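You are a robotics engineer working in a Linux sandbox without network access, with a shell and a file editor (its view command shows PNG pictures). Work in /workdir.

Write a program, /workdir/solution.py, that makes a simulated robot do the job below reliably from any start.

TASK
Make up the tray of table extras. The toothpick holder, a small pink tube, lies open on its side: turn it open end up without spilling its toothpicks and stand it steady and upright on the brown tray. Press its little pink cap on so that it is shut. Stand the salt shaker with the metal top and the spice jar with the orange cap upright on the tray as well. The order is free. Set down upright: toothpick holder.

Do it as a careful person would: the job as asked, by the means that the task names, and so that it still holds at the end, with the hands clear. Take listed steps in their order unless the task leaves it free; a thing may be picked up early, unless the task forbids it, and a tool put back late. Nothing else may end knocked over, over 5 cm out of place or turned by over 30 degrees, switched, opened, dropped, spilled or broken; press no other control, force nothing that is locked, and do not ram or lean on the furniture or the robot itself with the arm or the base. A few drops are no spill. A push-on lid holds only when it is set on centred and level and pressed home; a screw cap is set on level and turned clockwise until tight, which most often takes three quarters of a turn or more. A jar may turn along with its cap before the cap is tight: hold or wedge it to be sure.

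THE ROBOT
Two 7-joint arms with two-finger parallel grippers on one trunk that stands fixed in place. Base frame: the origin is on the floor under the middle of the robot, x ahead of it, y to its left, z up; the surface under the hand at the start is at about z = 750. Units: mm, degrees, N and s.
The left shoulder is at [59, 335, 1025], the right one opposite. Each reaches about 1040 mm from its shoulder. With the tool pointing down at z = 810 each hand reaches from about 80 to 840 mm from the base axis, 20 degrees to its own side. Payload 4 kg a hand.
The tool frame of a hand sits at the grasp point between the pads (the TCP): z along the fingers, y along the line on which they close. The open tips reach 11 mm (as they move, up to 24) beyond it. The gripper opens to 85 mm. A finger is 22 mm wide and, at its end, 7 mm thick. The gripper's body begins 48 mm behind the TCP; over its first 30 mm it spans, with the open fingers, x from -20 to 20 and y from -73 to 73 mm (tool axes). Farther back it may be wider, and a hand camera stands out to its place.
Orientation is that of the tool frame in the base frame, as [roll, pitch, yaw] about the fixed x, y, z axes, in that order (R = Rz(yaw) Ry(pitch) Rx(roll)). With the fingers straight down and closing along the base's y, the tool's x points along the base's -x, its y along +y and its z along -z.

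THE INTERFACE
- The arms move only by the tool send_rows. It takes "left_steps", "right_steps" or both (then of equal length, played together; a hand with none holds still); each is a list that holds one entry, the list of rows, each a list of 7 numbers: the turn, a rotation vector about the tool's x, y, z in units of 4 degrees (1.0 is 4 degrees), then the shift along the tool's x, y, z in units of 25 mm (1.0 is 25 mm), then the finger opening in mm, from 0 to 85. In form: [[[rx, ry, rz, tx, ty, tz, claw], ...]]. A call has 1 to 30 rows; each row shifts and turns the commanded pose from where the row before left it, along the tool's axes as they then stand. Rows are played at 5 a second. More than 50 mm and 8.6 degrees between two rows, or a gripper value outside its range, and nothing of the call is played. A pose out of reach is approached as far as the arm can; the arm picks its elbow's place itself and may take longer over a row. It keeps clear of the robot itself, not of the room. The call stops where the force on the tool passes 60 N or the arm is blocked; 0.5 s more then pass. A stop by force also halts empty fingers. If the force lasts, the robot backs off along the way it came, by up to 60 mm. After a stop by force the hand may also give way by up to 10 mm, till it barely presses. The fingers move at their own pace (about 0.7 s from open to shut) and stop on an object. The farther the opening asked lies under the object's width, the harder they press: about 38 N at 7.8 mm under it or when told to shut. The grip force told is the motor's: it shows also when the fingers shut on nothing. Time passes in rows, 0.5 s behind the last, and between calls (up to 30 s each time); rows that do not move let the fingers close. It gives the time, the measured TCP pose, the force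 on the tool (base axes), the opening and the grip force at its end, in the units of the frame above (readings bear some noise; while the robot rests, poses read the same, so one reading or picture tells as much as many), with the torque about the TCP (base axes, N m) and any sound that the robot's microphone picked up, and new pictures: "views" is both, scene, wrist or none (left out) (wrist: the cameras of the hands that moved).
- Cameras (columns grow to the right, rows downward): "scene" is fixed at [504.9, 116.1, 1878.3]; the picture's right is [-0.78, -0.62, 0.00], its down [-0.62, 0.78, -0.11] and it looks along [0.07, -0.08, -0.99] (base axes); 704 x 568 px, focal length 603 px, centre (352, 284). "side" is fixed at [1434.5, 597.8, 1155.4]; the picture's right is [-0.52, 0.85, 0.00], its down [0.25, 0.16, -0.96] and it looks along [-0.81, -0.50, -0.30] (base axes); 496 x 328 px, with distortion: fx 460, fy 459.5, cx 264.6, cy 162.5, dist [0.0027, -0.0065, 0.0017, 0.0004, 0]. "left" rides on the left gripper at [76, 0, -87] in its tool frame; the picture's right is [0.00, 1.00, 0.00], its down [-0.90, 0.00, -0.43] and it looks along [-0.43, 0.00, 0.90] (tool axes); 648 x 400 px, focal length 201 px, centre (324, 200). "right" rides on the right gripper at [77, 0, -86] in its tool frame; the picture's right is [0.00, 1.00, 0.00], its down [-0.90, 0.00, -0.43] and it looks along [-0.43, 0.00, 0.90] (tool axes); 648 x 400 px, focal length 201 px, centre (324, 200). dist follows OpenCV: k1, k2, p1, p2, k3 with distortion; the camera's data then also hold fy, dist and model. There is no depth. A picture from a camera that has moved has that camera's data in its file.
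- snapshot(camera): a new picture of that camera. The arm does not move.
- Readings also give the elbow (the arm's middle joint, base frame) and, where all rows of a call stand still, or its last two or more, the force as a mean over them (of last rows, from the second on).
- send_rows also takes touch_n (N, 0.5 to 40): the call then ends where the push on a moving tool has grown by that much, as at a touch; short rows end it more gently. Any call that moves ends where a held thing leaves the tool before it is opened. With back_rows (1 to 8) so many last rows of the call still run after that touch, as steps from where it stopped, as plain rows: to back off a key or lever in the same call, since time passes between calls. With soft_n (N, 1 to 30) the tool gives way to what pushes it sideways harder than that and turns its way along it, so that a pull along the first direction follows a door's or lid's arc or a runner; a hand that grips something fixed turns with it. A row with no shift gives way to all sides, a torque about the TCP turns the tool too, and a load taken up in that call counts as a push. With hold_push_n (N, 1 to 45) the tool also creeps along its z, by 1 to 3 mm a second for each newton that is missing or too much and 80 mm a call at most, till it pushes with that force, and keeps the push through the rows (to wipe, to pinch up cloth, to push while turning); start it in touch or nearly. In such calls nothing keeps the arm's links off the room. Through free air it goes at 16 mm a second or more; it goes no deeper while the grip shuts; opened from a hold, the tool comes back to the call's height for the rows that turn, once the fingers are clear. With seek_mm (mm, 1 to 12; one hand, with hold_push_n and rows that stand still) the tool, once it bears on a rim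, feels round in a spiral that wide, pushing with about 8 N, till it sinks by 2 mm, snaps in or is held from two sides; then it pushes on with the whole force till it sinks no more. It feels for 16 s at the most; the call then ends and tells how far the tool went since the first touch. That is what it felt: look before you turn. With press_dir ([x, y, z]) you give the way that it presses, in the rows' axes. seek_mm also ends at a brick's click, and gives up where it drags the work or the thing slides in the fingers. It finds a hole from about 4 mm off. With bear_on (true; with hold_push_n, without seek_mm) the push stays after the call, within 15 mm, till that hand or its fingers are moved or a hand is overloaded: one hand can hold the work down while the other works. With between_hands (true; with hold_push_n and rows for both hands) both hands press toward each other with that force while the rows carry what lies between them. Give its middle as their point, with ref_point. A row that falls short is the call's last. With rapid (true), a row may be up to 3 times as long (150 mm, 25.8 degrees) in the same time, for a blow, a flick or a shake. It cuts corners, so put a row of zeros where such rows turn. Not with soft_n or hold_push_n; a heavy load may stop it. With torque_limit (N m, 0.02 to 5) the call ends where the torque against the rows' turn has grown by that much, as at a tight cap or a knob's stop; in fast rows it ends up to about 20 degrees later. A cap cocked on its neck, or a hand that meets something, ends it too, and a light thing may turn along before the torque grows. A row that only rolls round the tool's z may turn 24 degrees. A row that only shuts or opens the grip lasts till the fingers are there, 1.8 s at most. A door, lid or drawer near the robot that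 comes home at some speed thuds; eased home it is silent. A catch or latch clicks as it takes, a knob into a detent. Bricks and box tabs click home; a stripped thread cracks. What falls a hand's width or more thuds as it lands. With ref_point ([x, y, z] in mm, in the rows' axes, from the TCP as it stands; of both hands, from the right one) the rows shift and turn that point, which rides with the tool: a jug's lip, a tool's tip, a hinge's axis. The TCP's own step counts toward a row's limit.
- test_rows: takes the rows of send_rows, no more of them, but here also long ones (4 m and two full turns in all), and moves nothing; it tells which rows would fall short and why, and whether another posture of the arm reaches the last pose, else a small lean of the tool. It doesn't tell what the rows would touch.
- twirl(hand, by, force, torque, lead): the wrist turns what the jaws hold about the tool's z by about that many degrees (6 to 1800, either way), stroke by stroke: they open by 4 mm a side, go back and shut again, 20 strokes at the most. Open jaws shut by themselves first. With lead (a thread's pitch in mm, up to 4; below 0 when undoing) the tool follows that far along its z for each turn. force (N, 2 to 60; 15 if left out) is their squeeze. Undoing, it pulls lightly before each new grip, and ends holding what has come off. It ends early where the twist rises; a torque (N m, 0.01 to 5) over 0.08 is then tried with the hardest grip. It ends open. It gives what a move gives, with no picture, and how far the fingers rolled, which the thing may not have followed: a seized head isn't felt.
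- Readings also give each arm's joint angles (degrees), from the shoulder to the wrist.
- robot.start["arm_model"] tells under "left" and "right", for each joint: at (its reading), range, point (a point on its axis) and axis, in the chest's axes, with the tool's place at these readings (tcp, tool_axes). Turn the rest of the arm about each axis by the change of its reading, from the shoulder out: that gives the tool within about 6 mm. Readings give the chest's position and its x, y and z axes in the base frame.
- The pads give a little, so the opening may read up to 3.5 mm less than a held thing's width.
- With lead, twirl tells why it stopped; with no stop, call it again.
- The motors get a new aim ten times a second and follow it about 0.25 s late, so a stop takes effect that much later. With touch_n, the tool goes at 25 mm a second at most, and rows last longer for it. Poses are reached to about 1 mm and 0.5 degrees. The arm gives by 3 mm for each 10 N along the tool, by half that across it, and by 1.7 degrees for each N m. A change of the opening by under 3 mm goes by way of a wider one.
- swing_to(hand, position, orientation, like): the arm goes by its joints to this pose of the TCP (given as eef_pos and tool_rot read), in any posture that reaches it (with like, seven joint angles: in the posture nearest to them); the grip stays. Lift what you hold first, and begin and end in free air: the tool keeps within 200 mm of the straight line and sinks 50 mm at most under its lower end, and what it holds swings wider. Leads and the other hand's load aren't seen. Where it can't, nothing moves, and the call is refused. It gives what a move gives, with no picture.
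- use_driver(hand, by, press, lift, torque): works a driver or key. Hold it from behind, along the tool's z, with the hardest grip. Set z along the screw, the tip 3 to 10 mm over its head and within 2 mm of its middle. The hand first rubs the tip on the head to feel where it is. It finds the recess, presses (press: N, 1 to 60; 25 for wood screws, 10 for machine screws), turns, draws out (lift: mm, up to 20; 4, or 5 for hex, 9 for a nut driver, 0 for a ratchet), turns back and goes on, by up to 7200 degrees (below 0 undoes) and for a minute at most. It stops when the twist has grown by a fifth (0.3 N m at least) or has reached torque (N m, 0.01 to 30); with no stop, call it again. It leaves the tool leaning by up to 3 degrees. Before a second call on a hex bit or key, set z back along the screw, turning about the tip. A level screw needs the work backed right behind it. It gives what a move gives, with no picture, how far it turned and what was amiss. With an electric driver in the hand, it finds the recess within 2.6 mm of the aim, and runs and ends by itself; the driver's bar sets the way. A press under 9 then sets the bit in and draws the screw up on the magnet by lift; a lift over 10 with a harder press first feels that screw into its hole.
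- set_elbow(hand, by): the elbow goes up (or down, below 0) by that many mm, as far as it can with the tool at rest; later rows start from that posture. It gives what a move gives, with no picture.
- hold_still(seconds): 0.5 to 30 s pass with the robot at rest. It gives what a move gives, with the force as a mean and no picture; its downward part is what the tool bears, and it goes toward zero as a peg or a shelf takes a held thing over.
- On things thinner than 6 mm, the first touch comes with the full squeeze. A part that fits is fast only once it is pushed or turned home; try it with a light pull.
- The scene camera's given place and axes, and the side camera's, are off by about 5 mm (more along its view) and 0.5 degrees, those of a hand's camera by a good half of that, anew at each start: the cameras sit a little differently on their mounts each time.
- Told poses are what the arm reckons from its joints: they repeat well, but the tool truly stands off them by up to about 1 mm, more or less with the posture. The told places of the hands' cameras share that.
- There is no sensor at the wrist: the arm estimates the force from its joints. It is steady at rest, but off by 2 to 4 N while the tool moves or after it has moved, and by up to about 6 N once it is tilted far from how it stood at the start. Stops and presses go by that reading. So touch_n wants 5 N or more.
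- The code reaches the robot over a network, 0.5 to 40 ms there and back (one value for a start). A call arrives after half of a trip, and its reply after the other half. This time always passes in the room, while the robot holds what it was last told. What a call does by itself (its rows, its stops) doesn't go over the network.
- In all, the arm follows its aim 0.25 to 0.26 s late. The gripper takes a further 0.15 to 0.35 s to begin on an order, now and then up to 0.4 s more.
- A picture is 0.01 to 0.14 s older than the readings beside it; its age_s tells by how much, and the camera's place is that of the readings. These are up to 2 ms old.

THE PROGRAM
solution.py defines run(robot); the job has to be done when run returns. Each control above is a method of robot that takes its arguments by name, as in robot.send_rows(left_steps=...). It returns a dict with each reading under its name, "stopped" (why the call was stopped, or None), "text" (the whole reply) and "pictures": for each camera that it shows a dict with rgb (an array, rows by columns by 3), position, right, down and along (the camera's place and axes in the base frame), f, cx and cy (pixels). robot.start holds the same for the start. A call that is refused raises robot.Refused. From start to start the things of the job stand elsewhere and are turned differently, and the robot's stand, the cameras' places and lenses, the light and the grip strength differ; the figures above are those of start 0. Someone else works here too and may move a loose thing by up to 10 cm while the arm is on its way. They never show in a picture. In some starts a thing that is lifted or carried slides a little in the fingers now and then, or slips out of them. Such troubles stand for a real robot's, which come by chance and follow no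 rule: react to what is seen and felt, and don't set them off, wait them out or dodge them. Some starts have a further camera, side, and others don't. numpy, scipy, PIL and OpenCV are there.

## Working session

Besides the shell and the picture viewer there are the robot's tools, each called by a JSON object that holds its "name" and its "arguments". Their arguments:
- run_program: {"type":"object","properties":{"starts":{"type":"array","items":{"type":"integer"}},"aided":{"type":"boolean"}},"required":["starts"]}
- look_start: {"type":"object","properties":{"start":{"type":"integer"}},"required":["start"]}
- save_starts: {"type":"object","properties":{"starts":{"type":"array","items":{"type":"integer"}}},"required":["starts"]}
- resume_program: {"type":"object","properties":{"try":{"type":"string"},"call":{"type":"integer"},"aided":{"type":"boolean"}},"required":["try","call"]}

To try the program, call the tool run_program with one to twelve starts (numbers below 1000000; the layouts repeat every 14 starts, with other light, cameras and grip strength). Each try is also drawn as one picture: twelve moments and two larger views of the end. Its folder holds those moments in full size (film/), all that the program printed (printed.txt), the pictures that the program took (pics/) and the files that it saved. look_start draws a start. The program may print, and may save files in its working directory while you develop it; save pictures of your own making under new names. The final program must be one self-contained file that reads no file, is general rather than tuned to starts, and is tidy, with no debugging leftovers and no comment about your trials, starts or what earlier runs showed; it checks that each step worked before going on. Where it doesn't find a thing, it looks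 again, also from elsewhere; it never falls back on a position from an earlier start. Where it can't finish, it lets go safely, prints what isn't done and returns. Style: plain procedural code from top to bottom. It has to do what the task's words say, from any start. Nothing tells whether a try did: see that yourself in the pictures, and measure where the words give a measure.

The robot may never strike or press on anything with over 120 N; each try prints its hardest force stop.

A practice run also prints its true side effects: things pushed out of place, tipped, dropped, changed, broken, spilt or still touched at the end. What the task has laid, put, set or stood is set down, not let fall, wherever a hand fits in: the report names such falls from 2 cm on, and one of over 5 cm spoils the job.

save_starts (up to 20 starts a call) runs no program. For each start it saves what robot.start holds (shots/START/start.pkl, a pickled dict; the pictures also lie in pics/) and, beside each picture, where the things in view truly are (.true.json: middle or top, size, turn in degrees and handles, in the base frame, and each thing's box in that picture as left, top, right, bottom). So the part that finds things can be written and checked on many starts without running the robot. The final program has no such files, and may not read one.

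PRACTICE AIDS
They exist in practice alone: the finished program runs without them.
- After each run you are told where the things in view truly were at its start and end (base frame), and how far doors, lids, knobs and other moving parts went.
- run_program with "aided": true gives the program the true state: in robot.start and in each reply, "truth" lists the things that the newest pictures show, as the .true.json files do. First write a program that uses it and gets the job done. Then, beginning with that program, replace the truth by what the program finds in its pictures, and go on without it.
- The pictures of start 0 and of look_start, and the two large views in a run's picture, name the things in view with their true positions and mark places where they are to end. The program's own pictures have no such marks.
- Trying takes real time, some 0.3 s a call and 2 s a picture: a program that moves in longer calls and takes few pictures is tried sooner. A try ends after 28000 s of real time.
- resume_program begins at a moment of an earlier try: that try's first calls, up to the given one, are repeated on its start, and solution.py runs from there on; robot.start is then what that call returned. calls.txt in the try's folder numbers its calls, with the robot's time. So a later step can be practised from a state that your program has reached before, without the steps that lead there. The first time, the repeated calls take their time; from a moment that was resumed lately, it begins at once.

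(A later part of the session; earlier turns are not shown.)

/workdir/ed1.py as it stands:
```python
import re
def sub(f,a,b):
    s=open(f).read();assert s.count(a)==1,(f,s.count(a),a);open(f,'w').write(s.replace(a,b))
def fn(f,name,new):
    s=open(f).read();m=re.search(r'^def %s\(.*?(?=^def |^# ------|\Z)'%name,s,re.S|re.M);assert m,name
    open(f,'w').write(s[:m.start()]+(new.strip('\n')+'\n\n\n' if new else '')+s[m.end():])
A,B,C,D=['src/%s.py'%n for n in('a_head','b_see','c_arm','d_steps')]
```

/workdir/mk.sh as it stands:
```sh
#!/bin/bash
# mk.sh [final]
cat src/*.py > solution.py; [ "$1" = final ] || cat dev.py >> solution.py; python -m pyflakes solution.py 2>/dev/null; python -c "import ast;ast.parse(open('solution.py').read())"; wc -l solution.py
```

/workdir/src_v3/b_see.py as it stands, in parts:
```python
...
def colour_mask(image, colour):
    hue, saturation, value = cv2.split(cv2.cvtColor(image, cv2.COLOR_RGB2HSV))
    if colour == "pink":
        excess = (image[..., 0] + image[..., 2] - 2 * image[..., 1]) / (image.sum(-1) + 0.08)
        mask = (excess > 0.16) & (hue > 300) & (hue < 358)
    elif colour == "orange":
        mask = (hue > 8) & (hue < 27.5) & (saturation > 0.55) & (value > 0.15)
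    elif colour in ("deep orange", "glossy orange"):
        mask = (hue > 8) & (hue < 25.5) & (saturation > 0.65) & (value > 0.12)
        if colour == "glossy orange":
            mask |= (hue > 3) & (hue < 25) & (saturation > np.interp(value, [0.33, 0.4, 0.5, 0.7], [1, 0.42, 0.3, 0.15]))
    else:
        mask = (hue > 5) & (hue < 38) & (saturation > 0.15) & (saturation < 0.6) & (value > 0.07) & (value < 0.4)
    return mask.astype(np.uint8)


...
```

```bash
cd /workdir; cat src/d_steps.py; cat dev.py
```

```text
# ---------------------------------------------------------------- finding the things

def look_from(point, direction, distance):
    """A picture of a point by a hand camera from about this direction and distance, or None."""
    count = 12000
    cameras = point + distance * (direction + random.uniform(-0.25, 0.25, (count, 3)))
    poses = np.column_stack([cameras, random.uniform(-180, 180, count), random.uniform(-10, 70, count)])
    poses[:, :3] -= axes_of(poses) @ CAMERA_PLACE
    rays = ((point - cameras)[:, None] @ axes_of(poses))[:, 0]
    usable = (rays @ [-0.24, 0, 0.97] > 0.955 * size_of(rays)) & (poses[:, 2] > HOVER - 10)
    begun = begin_best(poses[:, None], np.where(usable, 8 * size_of((cameras - point) / distance - direction), np.inf))
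    return look(begun[0]) if begun else None


def pictures_from_above():
    """Hand-camera pictures that together cover the table."""
    for x, y in ((550, 0), (800, 250), (800, -250), (350, -300), (350, 300)):
        picture = look_from(np.array([x, y, TABLE]), UP, 420)
        if picture:
            yield picture


def is_same(thing, other, within):
    turned = thing["lying"] and abs(wrap(thing["heading"] - other["heading"], 180)) > 20
    return thing["lying"] == other["lying"] and size_of(thing["at"] - other["at"]) < within and not turned


def doubts(name, thing):
    """How often a close look has shown that the thing does not rest like this."""
    return sum(is_same(thing, mistake, 35) for mistake in job["mistakes"][name])


def likeliest(name, found):
    return min(found, key=lambda thing: thing["misfit"] + 0.3 * doubts(name, thing))


def is_done(name):
    if name == CAP:
        return job["shut"]
    thing = job["things"].get(name)
    return thing is not None and not thing["lying"] and inside_tray(thing["at"]) > 40


def note_tray(picture):
    """Find the tray in the picture; true if it is not where it was known to be.  What is on it has gone along."""
    tray, known = find_tray(picture), job.get("tray")
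    if tray and known:
        turn = wrap(tray["heading"] - known["heading"], 180)
        if size_of(tray["at"] - known["at"]) < 15 and abs(turn) < 5:
            return False
        for thing in job["things"].values():
            if inside_tray(thing["at"]) > 20:
                thing["at"] = tray["at"] + (thing["at"] - known["at"]) @ toward([turn, turn + 90])
    if tray:
        job["tray"] = tray
    return bool(tray)


def calibrate_hand_camera(hand):
    """Find how far a hand camera sits off its told place, from the outline of the open fingertips in its picture."""
    picture = developed(hand, job["now"]["pictures"][hand])
    inner = reading(hand, "width") / 2
    corners = np.array([[10, inner + 7, 1.5], [10, inner + 7, 8.5], [10, inner, 8.5], [-10, inner, 8.5],
                        [-10, inner, -21.5]])
    edge = np.vstack([np.linspace(start, end, 12)[1:-1] for start, end in zip(corners, corners[1:])])
    outward = np.repeat([[0, 0.8, 0], [0, 0, 1], [0, -0.8, 0], [-0.8, -0.8, 0]], 10, 0)
    edge, outward = (np.vstack([half, half * [1, -1, 1]]) @ tool_axes(hand).T for half in (edge, outward))
    shade = np.log(cv2.GaussianBlur(picture["image"].mean(-1), (0, 0), 0.7) + 0.03)
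    best = np.zeros(3)
    for step in (1.6, 0.5, 0.15):
        offsets = best + step * np.array(list(itertools.product(range(-5, 6), repeat=3)))
        points = reading(hand, "eef_pos") + edge - offsets[:, None]
        contrast = sample(picture, shade, points + outward)[0] - sample(picture, shade, points - outward)[0]
        best = offsets[np.argmax(np.tanh(contrast / 0.6).mean(1) - 0.0003 * size_of(offsets) ** 2)]
    job["mount offset"][hand] = camera_axes(picture) @ best


def calibrate_scene_camera():
    """Find how far the scene camera sits off its told place, from things that a hand camera sees as well."""
    scene, *close = (developed(camera, job["now"]["pictures"][camera]) for camera in ("scene", *HANDS))
    offsets = []
    for name in (HOLDER, CAP, SPICE):
        found = [thing for picture in close for thing in likenesses(name, picture)[:1]]
        offsets += [a["at"] - b["at"] for b in likenesses(name, scene)[:1] for a in found if is_same(a, b, 35)]
    if offsets:
        job["mount offset"]["scene"] = camera_axes(scene)[:, :2] @ np.median(offsets, 0)


def survey():
    """With the arms out of the way, bring what is known of the tray, the things and the clutter up to date."""
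    for hand in HANDS:
        park(hand)
    picture = job["scene"] = look("scene")
    job.setdefault("first scene", picture)
    note_tray(picture)
    if "tray" not in job and not any(note_tray(view) for view in pictures_from_above()):
        return False
    for name in NAMES[:3] if job["shut"] else NAMES:
        known = job["things"].get(name)
        found = likenesses(name, picture, known if is_done(name) else None)
        if known and any(is_same(known, thing, 25) for thing in found):
            continue
        found = [thing for thing in found if not (known and doubts(name, thing))]
        if found:
            job["things"][name] = likeliest(name, found)
    job["clutter"] = clutter_map(picture)
    return True


def search(name):
    """Look for a thing with the hand cameras."""
    found = []
    for picture in pictures_from_above():
        found += likenesses(name, picture)
        if found and name != SALT:
            break
    if found:
        job["things"][name] = likeliest(name, found)
    return bool(found)


def sight(name, picture):
    """Find a thing again in a close picture and note where it is; if it is not there, forget it and give None."""
    known = job["things"].pop(name)
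    found = likenesses(name, picture, known)
    if not (found and is_same(found[0], known, 25)):
        job["mistakes"][name].append(known)
    elif known.get("ends known"):
        heading = known["heading"] + wrap(found[0]["heading"] - known["heading"], 180)
        found[0].update({"heading": heading, "ends known": True})
    if found:
        job["things"][name] = found[0]
    return job["things"].get(name)


def find_open_end():
    """Look into the lying holder's ends, and head it from the open end to the closed one."""
    holder = job["things"][HOLDER]
    shades = {}
    for heading in holder["heading"] + np.array([0, 180]):
        end = placed(HOLDER, dict(holder, heading=heading), UP * LENGTH[HOLDER])
        picture = look_from(end, np.array([*(-0.65 * toward(heading)), 0.76]), 240)
        if picture:
            seen = sight(HOLDER, picture)
            if not (seen and is_same(seen, holder, 25)):
                return False
            heading += wrap(seen["heading"] - heading, 180)
            shades[heading] = mouth_shade(picture, dict(seen, heading=heading))
    if not shades:
        return False
    darkest = min(shades, key=shades.get)
    job["things"][HOLDER].update({"heading": darkest + 180 * (len(shades) == 1 and shades[darkest] > 0.9),
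                                  "ends known": True})
    return True


# ---------------------------------------------------------------- picking up and setting down

def tray_spots(count, margin):
    tray = job["tray"]
    local = random.uniform(margin - TRAY_HALF, TRAY_HALF - margin, (count, 2))
    return tray["at"] + local @ toward([tray["heading"], tray["heading"] + 90])


def shoulder_distances(point):
    return np.array([size_of(point - SHOULDER[hand][:2]) for hand in HANDS])


def holder_spot():
    """The place on the tray that is kept for the holder: near its cap, and if it can be in reach of the same hand."""
    cap, spots = job["things"].get(CAP, job["tray"])["at"], tray_spots(2000, 95)
    stretch = 5 * np.maximum(shoulder_distances(spots) - 610, 0) + 300 * (shoulder_distances(cap)[:, None] > 680)
    return spots[np.argmin(size_of(spots - cap) + stretch.min(0))]


def middle_height(name, lying):
    return RADIUS[name] if lying else LENGTH[name] / 2


def grip_poses(name, lying, at, yaw, lean):
    """Poses in which the pads hold a thing that rests at these places; a low thing is held by the fingertips."""
    height, behind = GRIP_HEIGHT.get(name), np.zeros(len(yaw))
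    if lying or name == CAP:
        slant = np.radians(lean)
        height = 3.5 + FINGER_REACH * np.cos(slant) + FINGER_HALF_WIDTH * np.abs(np.sin(slant))
        behind = np.minimum((height - middle_height(name, lying)) * np.tan(slant), 11)
    at = at - behind[:, None] * toward(yaw)
    return np.column_stack([at, ground_at(at) + height, yaw, lean])


def paths_between(pick, lifted, over, put, detour=0.0):
    """Paths of eight poses: above the thing, at it, lifted, midway, over its place, at that, drawn back, above."""
    midway = (lifted + over) / 2
    midway[:, :2] += np.reshape(detour, (-1, 1)) * toward(bearing(over - lifted) + 90)
    back = changed(put, back=50)
    return np.stack([at_height(pick, HOVER), pick, lifted, midway, over, put, back, at_height(back, HOVER)], 1)


def random_grips(name, count):
    """Yaws and leans at which the thing may be gripped, and a cost for each."""
    thing = job["things"][name]
    if name == CAP and not thing["lying"]:
        askew, lean = random.choice([0, 1], (2, count)) * random.uniform([[-45], [0]], [[45], [35]], (2, count))
        return thing["heading"] + random.choice([0, 90, 180, 270], count) + askew, lean, np.abs(askew) / 3 + lean / 10
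    if thing["lying"]:
        yaw, lean = thing["heading"] + random.choice([0, 180], count), random.uniform(-20, 50, count)
    else:
        yaw, lean = random.uniform(-180, 180, count), random.uniform(15, 68, count)
    return yaw, lean, np.abs(lean - 25) / 25


def carrying_paths(name, spots, yaw, lean, turns):
    """Paths at random heights and with random detours that take a thing to these spots; and a cost for each."""
    thing, count = job["things"][name], len(spots)
    pick = grip_poses(name, thing["lying"], thing["at"], yaw, lean)
    put = grip_poses(name, thing["lying"], spots, yaw + turns, lean)
    tilt = -5 * np.cos(np.radians(yaw - thing["heading"])) * thing["lying"]
    height = TRAY_RIM + random.choice([12, 12, 12, 45, 105], count)
    detour = random.choice([0, 1], count) * random.uniform(-150, 150, count)
    paths = paths_between(pick, changed(pick, up=height - ground_at(pick), lean=tilt),
                          changed(put, up=height - ground_at(put), lean=tilt), put, detour)
    length = size_of(np.diff(paths[:, 2:5, :2], axis=1)).sum(1)
    return paths, np.abs(turns) / 90 + length / 150 + (height - TRAY_RIM) / 6


def turning_paths(name, spots, headings):
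    """Paths that grip a thing at these spots on the tray at a slant and give it a quarter turn about its middle."""
    lying = job["things"][name]["lying"]
    before, after = middle_height(name, lying), middle_height(name, not lying)
    pick = grip_poses(name, lying, spots, headings, np.full(len(spots), 50.0))
    behind = max(11, 28 - after)
    pick[:, :2] = spots - behind * toward(headings)
    put = changed(pick, lean=-90)
    put[:, :2] = spots + (pick[:, 2:3] - TRAY_FLOOR - before) * toward(headings)
    put[:, 2] = TRAY_FLOOR + after + behind
    return paths_between(pick, changed(pick, up=16), changed(put, up=14), put)


def holds(hand):
    return job["opening"][hand] == 0 and reading(hand, "width") > 5


def pick_up(name, hand, path):
    """Come down on the thing from the path's first pose, correcting by sight, and grip it; true if it is held."""
    planned = job["things"][name]
    for pose in (path[0], (path[0] + path[1]) / 2):
        if pose[2] < HOVER and not move(hand, at_height(pick, pose[2]), touch_n=12):
            return False
        seen = sight(name, look(hand))
        if not (seen and is_same(seen, planned, 25)):
            return False
        period = 180 if planned["lying"] else 90 if name == CAP else 1
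        shift = np.array([*(seen["at"] - planned["at"]), 0, wrap(seen["heading"] - planned["heading"], period), 0])
        pick = path[1] + shift
    if not move(hand, pick, step=5, touch_n=12):
        return False
    set_fingers(hand, 0.0)
    if abs(reading(hand, "width") + 1.5 - 2 * RADIUS[name]) > 6:
        set_fingers(hand, OPENING[name])
        job["mistakes"][name].append(job["things"].pop(name))
        return False
    path[:3] += shift
    return True


def is_free(point):
    """Whether a thing may be set down here: off the tray's rim, and clear of the other things and the clutter."""
    clutter = sample(job["scene"], job["clutter"], np.array([[[*point[:2], TABLE]]]))[0]
    return abs(inside_tray(point) - 10) > 40 and clutter.item() < 0.1


def carry_along(hand, poses):
    """Take the held thing through the poses in short stages; true if it arrives.

    A change in the fingers' opening tells that it is sliding out.  It is then taken no further than to a free place.
    """
    width, sliding = reading(hand, "width"), False
    for pose in np.concatenate(list(stretches(np.array(poses)[None])), 1)[0]:
        if not (move(hand, changed(pose, up=25 * sliding), step=18) and holds(hand)):
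            return False
        if sliding or abs(reading(hand, "width") - width) > 1.2:
            if is_free(pose):
                return False
            sliding = True
            move(hand, changed(pose, up=25))
    return holds(hand)


def lower(hand, pose):
    """Let the held thing down till it rests, which it should at this pose; true if it does."""
    if pose_of(hand)[2] > pose[2] + 40:
        move(hand, changed(pose, up=30), touch_n=8)
    for _ in range(4):
        height = pose_of(hand)[2]
        if move(hand, changed(pose, up=-8), step=1.5, touch_n=6):
            return False
        if pose_of(hand)[2] < pose[2] + 3 or pose_of(hand)[2] > height - 2:
            break
    return True


def let_go(name, hand):
    set_fingers(hand, OPENING[name])
    back = changed(pose_of(hand), back=50)
    move(hand, back, at_height(back, max(HOVER, back[2])))


def relocate(name, paths, costs, spots, headings, lying):
    """Take a thing along the best of these paths, to rest at its spot and heading; false if none can be begun."""
    begun = begin_best(paths, costs, name)
    if begun is None:
        return False
    hand, index = begun
    path = paths[index]
    if not pick_up(name, hand, path):
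        return True
    arrived = carry_along(hand, [*path[1:4], at_height(path[5], path[4, 2]) if lying else path[4]])
    if holds(hand):
        lower(hand, path[5] if arrived else at_height(pose_of(hand), path[5, 2]))
    arrived = arrived and holds(hand)
    let_go(name, hand)
    if arrived:
        job["things"][name].update(at=spots[index], heading=headings[index], lying=lying)
        sight(name, look(hand))
    else:
        del job["things"][name]
        job["cap fell"] |= name == CAP
    if name == CAP and lying:
        job["misses"] = 0
    return True


# ---------------------------------------------------------------- the steps of the job

def carry(name, spots, turns, costs):
    """Carry a thing, as it stands or lies, to one of these spots."""
< truncated lines 337-355 >
..., 90, len(spots)), spot_costs(name, spots))


def bring_nearer(name):
    """Move a thing to a better place on the tray or, where no hand reaches that far, part of the way."""
    spots = tray_spots(30000, 62)
    spots += (job["things"][name]["at"] - spots) * np.maximum(random.uniform(-0.8, 0.8, (len(spots), 1)), 0)
    costs = np.where(np.abs(inside_tray(spots) - 8) > 50, spot_costs(name, spots), np.inf)
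    return carry(name, spots, random.uniform(-90, 90, len(spots)), costs)


def lay_on_tray(name):
    """Lay a thing on the tray where and how a hand can then turn it."""
    spots, headings = tray_spots(4000, 70), random.uniform(-180, 180, 4000)
    ratings = rated(turning_paths(name, spots, headings), spot_costs(name, spots), name)
    if not ratings:
        return False
    draws = random.integers(len(ratings), size=10000)
    costs, chosen = (np.array([rating[part] for rating in ratings])[draws] for part in (0, 1))
    thing = job["things"][name]
    return carry(name, spots[chosen], wrap(headings[chosen] - thing["heading"], 360 if thing["lying"] else 90), costs)


def turn_up(name):
    """On the tray, turn a lying thing top up, or tip an upside-down cap onto its edge."""
    thing = job["things"][name]
    headings = thing["heading"] + np.arange(0, 1 if thing["lying"] else 360, 90)
    spots = np.tile(thing["at"], (len(headings), 1))
    thing["ends known"] = True
    return inside_tray(thing["at"]) > 55 and relocate(name, turning_paths(name, spots, headings), 0 * headings,
                                                      spots, headings, not thing["lying"])


def outline_of(name, thing, picture):
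    """The pink outline in the picture that lies nearest to where the thing should show."""
    expected = project(picture, placed(name, thing, coloured_part(name))).mean(0)
    return min(outlines(picture, "pink"), key=lambda outline: size_of(outline.mean(0) - expected),
               default=expected[None])


def cap_in_hand(hand, picture, grip_height):
    """How far ahead of the TCP the held cap's middle is, going by where its rear edge shows."""
    pose = pose_of(hand)
    cap = dict(at=pose[:2], heading=pose[3], lying=False, rise=pose[2] - grip_height - ground_at(pose))
    height, half = RINGS[CAP][2]
    strip = level_grid((-30, -4), (0, 4), height, 0.2)
    ahead, colours = strip[:, 0, 0], sample(picture, picture["image"], placed(CAP, cap, strip))[0].mean(1)
    pink = colours[:, 0] - colours[:, 1]
    return ahead[np.argmax(pink > (pink[ahead < -27].mean() + pink[abs(ahead + 7) < 2].mean()) / 2)] + half


def aim_cap(hand, beside, grip_height, gripped):
    """Look at the holder from two sides; the pose that centres the cap over it, or None if either has shifted."""
    views, held = [], []
    for side in (-1, 1):
        pose = beside.copy()
        pose[:2] += 32 * side * toward(beside[3] + 90)
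        if not (move(hand, pose, step=12) and holds(hand)):
            return None
        picture = look(hand)
        views.append((picture, outline_of(HOLDER, job["things"][HOLDER], picture)))
        held.append(cap_in_hand(hand, picture, grip_height))
    holder = fit_outline(HOLDER, job["things"][HOLDER], views, free_height=True)
    if holder["misfit"] > 1.5 or not is_same(holder, job["things"][HOLDER], 20) or abs(np.mean(held) - gripped) > 2:
        return None
    job["things"][HOLDER].update(at=holder["at"], heading=holder["heading"])
    yaw = beside[3] + wrap(holder["heading"] - beside[3], 90)
    return np.array([*(holder["at"] - gripped * toward(yaw)), beside[2], yaw, 0.0])


def snapped():
    return job["heard"][-1:] == ["snap"]


def press_with_fingertips(hand):
    """Let go of the cap that sits in the holder's mouth and press on its top; if it does not snap, grip it again."""
    seated, above = pose_of(hand), changed(pose_of(hand), up=16)
    set_fingers(hand, OPENING[CAP])
    for force in (14, 24):
        if move(hand, above) and not snapped():
            set_fingers(hand, 0.0)
            move(hand, changed(seated, up=-13), step=1.0, touch_n=force)
    if move(hand, above) and not snapped():
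        set_fingers(hand, OPENING[CAP])
        move(hand, changed(seated, up=2), step=3, touch_n=8)
        set_fingers(hand, 0.0)


def press_cap(hand, path):
    """Carry the gripped cap to the holder, set it on and press till it snaps home; true if it did."""
    job["heard"] = []
    grip_height = pose_of(hand)[2] - ground_at(pose_of(hand))
    gripped = cap_in_hand(hand, look(hand), grip_height)
    home = TRAY_FLOOR + CAP_SEAT + grip_height
    beside, clear = path[4], at_height(path[4], home + 16)
    if not carry_along(hand, path[1:5]):
        return False
    for _ in range(3):
        aim = aim_cap(hand, beside, grip_height, gripped)
        if aim is None:
            return False
        aim[:2] += 1.8 * (job["misses"] > 0) * toward(137 * job["misses"])
        if move(hand, clear, at_height(aim, clear[2]), step=12) and move(hand, at_height(aim, home + 10)):
            move(hand, at_height(aim, home - 19), step=1.0, touch_n=16)
            if holds(hand) and not snapped() and pose_of(hand)[2] < home + 1.5:
                press_with_fingertips(hand)
            if snapped():
                return True
            job["misses"] += holds(hand)
        move(hand, at_height(pose_of(hand), clear[2]), clear, beside, step=12)
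    return False


def put_cap_on():
    """Fetch the cap and press it on; false if no hand can bring it over in one go."""
    cap, holder, count = job["things"][CAP], job["things"][HOLDER], 1500
    yaw = cap["heading"] + random.choice([0, 90, 180, 270], count)
    turns = wrap(holder["heading"] - cap["heading"], 90) + random.choice([-180, -90, 0, 90, 180], count)
    beside = holder["at"] - 58 * toward(yaw + turns)
    paths, costs = carrying_paths(CAP, beside, yaw, np.zeros(count), turns)
    rests = paths[:, 5].copy()
    paths[:, 5] = paths[:, 6] = changed(rests, up=CAP_SEAT + 25)
    paths[:, 6:, :2] = holder["at"]
    usable = (inside_tray(beside) > 42) & (paths[:, 4, 2] < TRAY_RIM + 60)
    begun = begin_best(paths, np.where(usable, costs, np.inf), CAP)
    if begun is None:
        return False
    hand, path = begun[0], paths[begun[1]]
    if pick_up(CAP, hand, path):
        if not press_cap(hand, path):
            if holds(hand) and move(hand, path[4]):
                lower(hand, rests[begun[1]])
            job["cap fell"] |= not holds(hand)
        let_go(CAP, hand)
        del job["things"][CAP]
        job["shut"] = snapped()
    return True


def upside_down():
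    """Whether the cap has failed to go in so often that it must be the wrong way up, as it may be after a fall."""
    return job["misses"] >= (3 if job["cap fell"] else 9)


def advance(name):
    """Take a thing one step nearer to how it has to end; false if no way to do so is found."""
    if name not in job["things"] and not search(name):
        return False
    thing = job["things"][name]
    if not (thing["lying"] or name == CAP and upside_down()):
        return is_done(name) or (put_cap_on() if name == CAP else carry_to_tray(name)) or bring_nearer(name)
    if name == HOLDER and not thing.get("ends known") and not find_open_end():
        return False
    return turn_up(name) or lay_on_tray(name) or bring_nearer(name)


def inspect():
    """Look closely at each thing on the tray, and note what is not as it should be."""
    for name in filter(is_done, NAMES[:3]):
        picture = look_from(np.array([*job["things"][name]["at"], TRAY_FLOOR + LENGTH[name]]), UP, 220)
        seen = picture and sight(name, picture)
        if seen and name == HOLDER and not seen["lying"]:
            job["shut"] = mouth_shade(picture, seen) > 0.7


def get_ready(robot):
    job.update({"robot": robot, "now": robot.start, "white": {}, "mount offset": {}, "things": {},
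                "mistakes": {name: [] for name in NAMES}, "opening": dict.fromkeys(HANDS, 85.0), "heard": [],
                "shut": False, "misses": 0, "cap fell": False})
    for hand in HANDS:
        calibrate_hand_camera(hand)
    calibrate_scene_camera()


def run(robot):
    get_ready(robot)
    for hand in HANDS:
        rise(hand)
    goes = dict.fromkeys(NAMES, 0)
    inspected = False
    while survey():
        things = job["things"]
        order = sorted((SALT, SPICE), key=lambda name: things[name]["at"][0] if name in things else np.inf)
        order += [HOLDER, CAP] if is_done(HOLDER) else [HOLDER]
        waiting = [name for name in order if not is_done(name) and goes[name] < 16]
        if waiting:
            goes[waiting[0]] += 1
            if not advance(waiting[0]):
                goes[waiting[0]] += 2
                things.pop(waiting[0], None)
        elif inspected:
            break
        else:
            inspect()
        inspected = not waiting
    for name in NAMES:
        if "tray" not in job or not is_done(name):
            print(f"Not done: the {name} is not {'pressed on' if name == CAP else 'upright on the tray'}.")


# ======== dev logging (not part of the final program)
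import time as _time
np.set_printoptions(precision=1, suppress=True, linewidth=200)
_SH={SALT:'salt',SPICE:'spice',HOLDER:'holder',CAP:'cap','canteen tray':'tray'}
def _f(t):
    return None if t is None else '%s%s h%.0f m%.2f r%.1f'%(np.round(t['at'],1),' LYING' if t.get('lying') else '',t['heading'],t.get('misfit',t.get('score',0)),t.get('rise',0))
class _Robot:
    def __init__(s,r):
        s.r=r;s.start=r.start;s.Refused=r.Refused;s.n=0;s.T={}
        import pickle,os;s.resumed=None
        if s.start['t']>0.5:
            s.resumed=r.start;key=r.snapshot(camera='scene')['pictures']['scene']['position']
            s.start=pickle.load(open('/workdir/starts/%.0f_%.0f_%.0f.pkl'%tuple(key),'rb'))
        else:
            f='/workdir/starts/%.0f_%.0f_%.0f.pkl'%tuple(r.start['pictures']['scene']['position'])
            try: os.path.exists(f) or pickle.dump(dict(r.start),open(f,'wb'))
            except Exception as e: print('no save',e)
        s.truth(r.start)
    def truth(s,r):
        for t in r.get('truth') or []:
            if t['name'] in _SH and 'centre' in t:
                v=(*t['centre'],t.get('tilt'));o=s.T.get(t['name']);s.T[t['name']]=v
                hs=[h for h in HANDS if t['name']!='canteen tray' and r.get(h+'_width',0)>5 and r.get(h+'_gripper_force',0)>5 and size_of(np.array(r[h+'_eef_pos'])-v[:3])<(70 if t['name'] in (SALT,SPICE) else 32)]
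                if hs:
                    rel=(np.array(v[:3])-r[hs[0]+'_eef_pos'])@Rotation.from_euler('xyz',r[hs[0]+'_tool_rot'],degrees=True).as_matrix()
                    o=s.T.get('rel');
                    if o is None or o[0]!=t['name'] or size_of(o[1]-rel)>2.5: print('      INHAND #%d'%s.n,_SH[t['name']],rel,'tilt',v[3],'w',r[hs[0]+'_width'],'at',np.round(v[:3]));s.T['rel']=(t['name'],rel)
                elif o is None or max(abs(a-b) for a,b in zip(o[:3],v[:3]))>1.5: s.T.pop('rel',0);print('      TRUE #%d t%.0f'%(s.n,r['t']),_SH[t['name']],*['%.0f'%x for x in v if x is not None],'y',t.get('yaw'))
    def __getattr__(s,name):
        def call(**k):
            s.n+=1
            try: r=getattr(s.r,name)(**k)
            except s.Refused as e: print('   #%d %s REFUSED %s'%(s.n,name,str(e)[:200]));raise
            extra=[l[:140] for l in r['text'].split('\n') if not l.startswith(('left_','right_','chest','t:')) and 'joints allow' not in l and l!=r.get('stopped') and l.strip()] if name!='snapshot' else []
            h=k.get('hand') or ('left' if 'left_steps' in k else 'right')
            if r.get('stopped') or extra: print('   #%d t%.0f %s %s'%(s.n,r['t'],name,h[0]),np.round(r[h+'_eef_pos'],1),'F',r[h+'_contact_force'],'w',r[h+'_width'],str(r.get('stopped')).split(';')[0][:110].replace('the force on the tool changed by as much as was asked','touch'),extra or '')
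            s.truth(r);return r
        return call
def _wrap(name,before=None,after=None):
    fn=globals()[name]
    def w(*a,**k):
        t0=_time.process_time()
        if before:print(before(*a,**k))
        r=fn(*a,**k)
        if after:
            m=after(r,_time.process_time()-t0,*a,**k)
            if m:print(m)
        return r
    globals()[name]=w
_n=lambda:'#%d t%.0f'%(job['robot'].n,job['now']['t'])
_wrap('advance',lambda n:'%s ADVANCE %s %s'%(_n(),_SH[n],_f(job['things'].get(n))),lambda r,dt,n:None if r else '  advance FAILED')
_wrap('inspect',lambda:_n()+' INSPECT')
_wrap('search',lambda n:_n()+' SEARCH '+n)
_wrap('note_tray',None,lambda r,dt,p:r and '  tray '+_f(job['tray']))
_wrap('rated',None,lambda r,dt,p,*a:'  rated %d ok %.1fs '%(len(r),dt)+('cost %.1f %s q%s pick %s put %s lift %.0f'%(r[0][0],r[0][2][0],np.round(r[0][3]).astype(int).tolist(),np.round(p[r[0][1],min(1,p.shape[1]-1)]).astype(int).tolist(),np.round(p[r[0][1],min(5,p.shape[1]-1)]).astype(int).tolist(),p[r[0][1],min(2,p.shape[1]-1),2]-p[r[0][1],min(1,p.shape[1]-1),2]) if r else ''))
_wrap('sight',None,lambda r,dt,n,p:'  %s sight %s %s'%(_n(),_SH[n],_f(r)))
_wrap('mouth_shade',None,lambda r,dt,p,h:'  mouth_shade h%.0f %.2f'%(h['heading'],r))
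_wrap('pick_up',None,lambda r,dt,n,h,p:'  %s pick_up %s %s w %.1f'%(_n(),r,pose_of(h),reading(h,'width')))
_wrap('move',None,lambda r,dt,h,*p,**k:None if r or job['now']['stopped'] else '  %s MOVE SHORT %s want %s q %s'%(_n(),pose_of(h),p[-1],reading(h,'joint angles')))
_wrap('swing',None,lambda r,dt,h,g:None if r else '  %s SWING FAILED'%_n())
_wrap('aim_cap',None,lambda r,dt,h,*a:'  %s aim %s holder %s'%(_n(),r,_f(job['things'].get(HOLDER))))
def _resume(r,dt,robot):
    if robot.resumed:
        job['now']=robot.resumed
        import glob,json;from PIL import Image
        try:
            f=[f for f in sorted(glob.glob('/workdir/runs/*/pics/0[01]*_scene.png')) if '000_' not in f and size_of(np.array(json.load(open(f[:-4]+'.json'))['position'])-robot.start['pictures']['scene']['position'])<.3][0]
            job['first scene']=developed('scene',dict(robot.start['pictures']['scene'],rgb=np.array(Image.open(f).convert('RGB'))))
        except Exception as e: print('no first scene',e)
        for h in HANDS: job['opening'][h]=0. if robot.resumed[h+'_gripper_force']>5 else min(85.,robot.resumed[h+'_width'])
    return '  mount '+str(job['mount offset'])
_wrap('get_ready',None,_resume)
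_wrap('cap_in_hand',None,lambda r,dt,*a:'  cap in hand %.1f'%r)
_wrap('press_with_fingertips',lambda h:'  FINGERTIPS from %s'%pose_of(h))
_wrap('bring_nearer',lambda n:'  NEARER')
_run=run
def run(robot):
    try: _run(_Robot(robot))
    except Exception as e:
        import traceback;print(traceback.format_exc());print('END CRASH',repr(e)[:150])
    print('END',_n(),'cpu %.0f'%_time.process_time(),job['shut'],'misses',job['misses'])

import sys as _sys, builtins as _b
_log=open('log.txt','w')
def print(*a,**k):
    _b.print(*a,**k,file=_log,flush=True)
    if str(a[0]).startswith(('END','Not done')): _b.print(*a,**k)
```

```bash
cd /workdir; sed -n 330,360p src/d_steps.py; awk 'length>120{print FILENAME": "FNR": "length}' src/*.py; cat an.sh lg.sh
```

```text
    return True


# ---------------------------------------------------------------- the steps of the job

def carry(name, spots, turns, costs):
    """Carry a thing, as it stands or lies, to one of these spots."""
    thing = job["things"][name]
    yaw, lean, awkward = random_grips(name, len(spots))
    paths, effort = carrying_paths(name, spots, yaw, lean, turns)
    return relocate(name, paths, costs + awkward + effort, spots, thing["heading"] + turns, thing["lying"])


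def spot_costs(name, spots):
    """The holder belongs at the spot kept for it, its cap near by and in reach, and a shaker well clear of them."""
    holder = job["things"][HOLDER]["at"] if is_done(HOLDER) else holder_spot()
    away = size_of(spots - holder)
    if name == CAP:
        reach = shoulder_distances(spots)[shoulder_distances(holder).argmin()]
        return np.abs(away - 120) / 30 + np.maximum(reach - 620, 0) / 5
    return away / 20 if name == HOLDER else np.maximum(270 - away, 0) / 15


def carry_to_tray(name):
    spots = tray_spots(30000, 62)
    return carry(name, spots, random.uniform(-90, 90, len(spots)), spot_costs(name, spots))


def bring_nearer(name):
    """Move a thing to a better place on the tray or, where no hand reaches that far, part of the way."""
    spots = tray_spots(30000, 62)
src/b_see.py: 63: 121
#!/bin/bash
# an.sh PREFIX : anomalies per run
for r in runs/$1_*; do L=$r/log.txt; echo "${r#runs/} adv $(grep -c ADVANCE $L) ref $(grep -c REFUSED $L) short $(grep -c 'MOVE SHORT' $L) tips $(grep -c FINGERTIPS $L) none $(grep -c 'sight.*None\|aim None' $L) pf $(grep -c 'pick_up False' $L) left $(grep -c 'held thing left' $L) blocked $(grep -c 'blocked\|out of reach' $L) search $(grep -c SEARCH $L) shade $(grep mouth_shade $L | awk '{printf "%s ",$3}')" | sed 's/ [a-z]* 0\b//g'; done
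#!/bin/bash
# short log of a run folder
grep -v "rated [1-9]\|sight .*m0\.\|pick_up True\|^  mount\|TRUE #0\|: touch $" $1/log.txt | sed 's/^ *//; s/  */ /g; s/ r-*0.0//' | cut -c1-${2:-130}
```

```bash
cd /workdir; cat > ed6.py <<'EOF'
from ed1 import *
sub(D,"shades[darkest] > 0.9)","shades[darkest] > 0.98)")
sub(B,"""            mask |= (hue > 3) & (hue < 25) & (saturation > np.interp(value, [0.33, 0.4, 0.5, 0.7], [1, 0.42, 0.3, 0.15]))
""","""            palest = np.interp(value, [0.33, 0.4, 0.5, 0.7], [1, 0.42, 0.3, 0.15])
            mask |= (hue > 3) & (hue < 25) & (saturation > palest)
""")
EOF
python ed6.py; ./mk.sh; awk 'length>120{print FILENAME": "FNR": "length}' src/*.py; python -m pyflakes --version
```

```text
1292 solution.py
python3.13: No module named pyflakes
```

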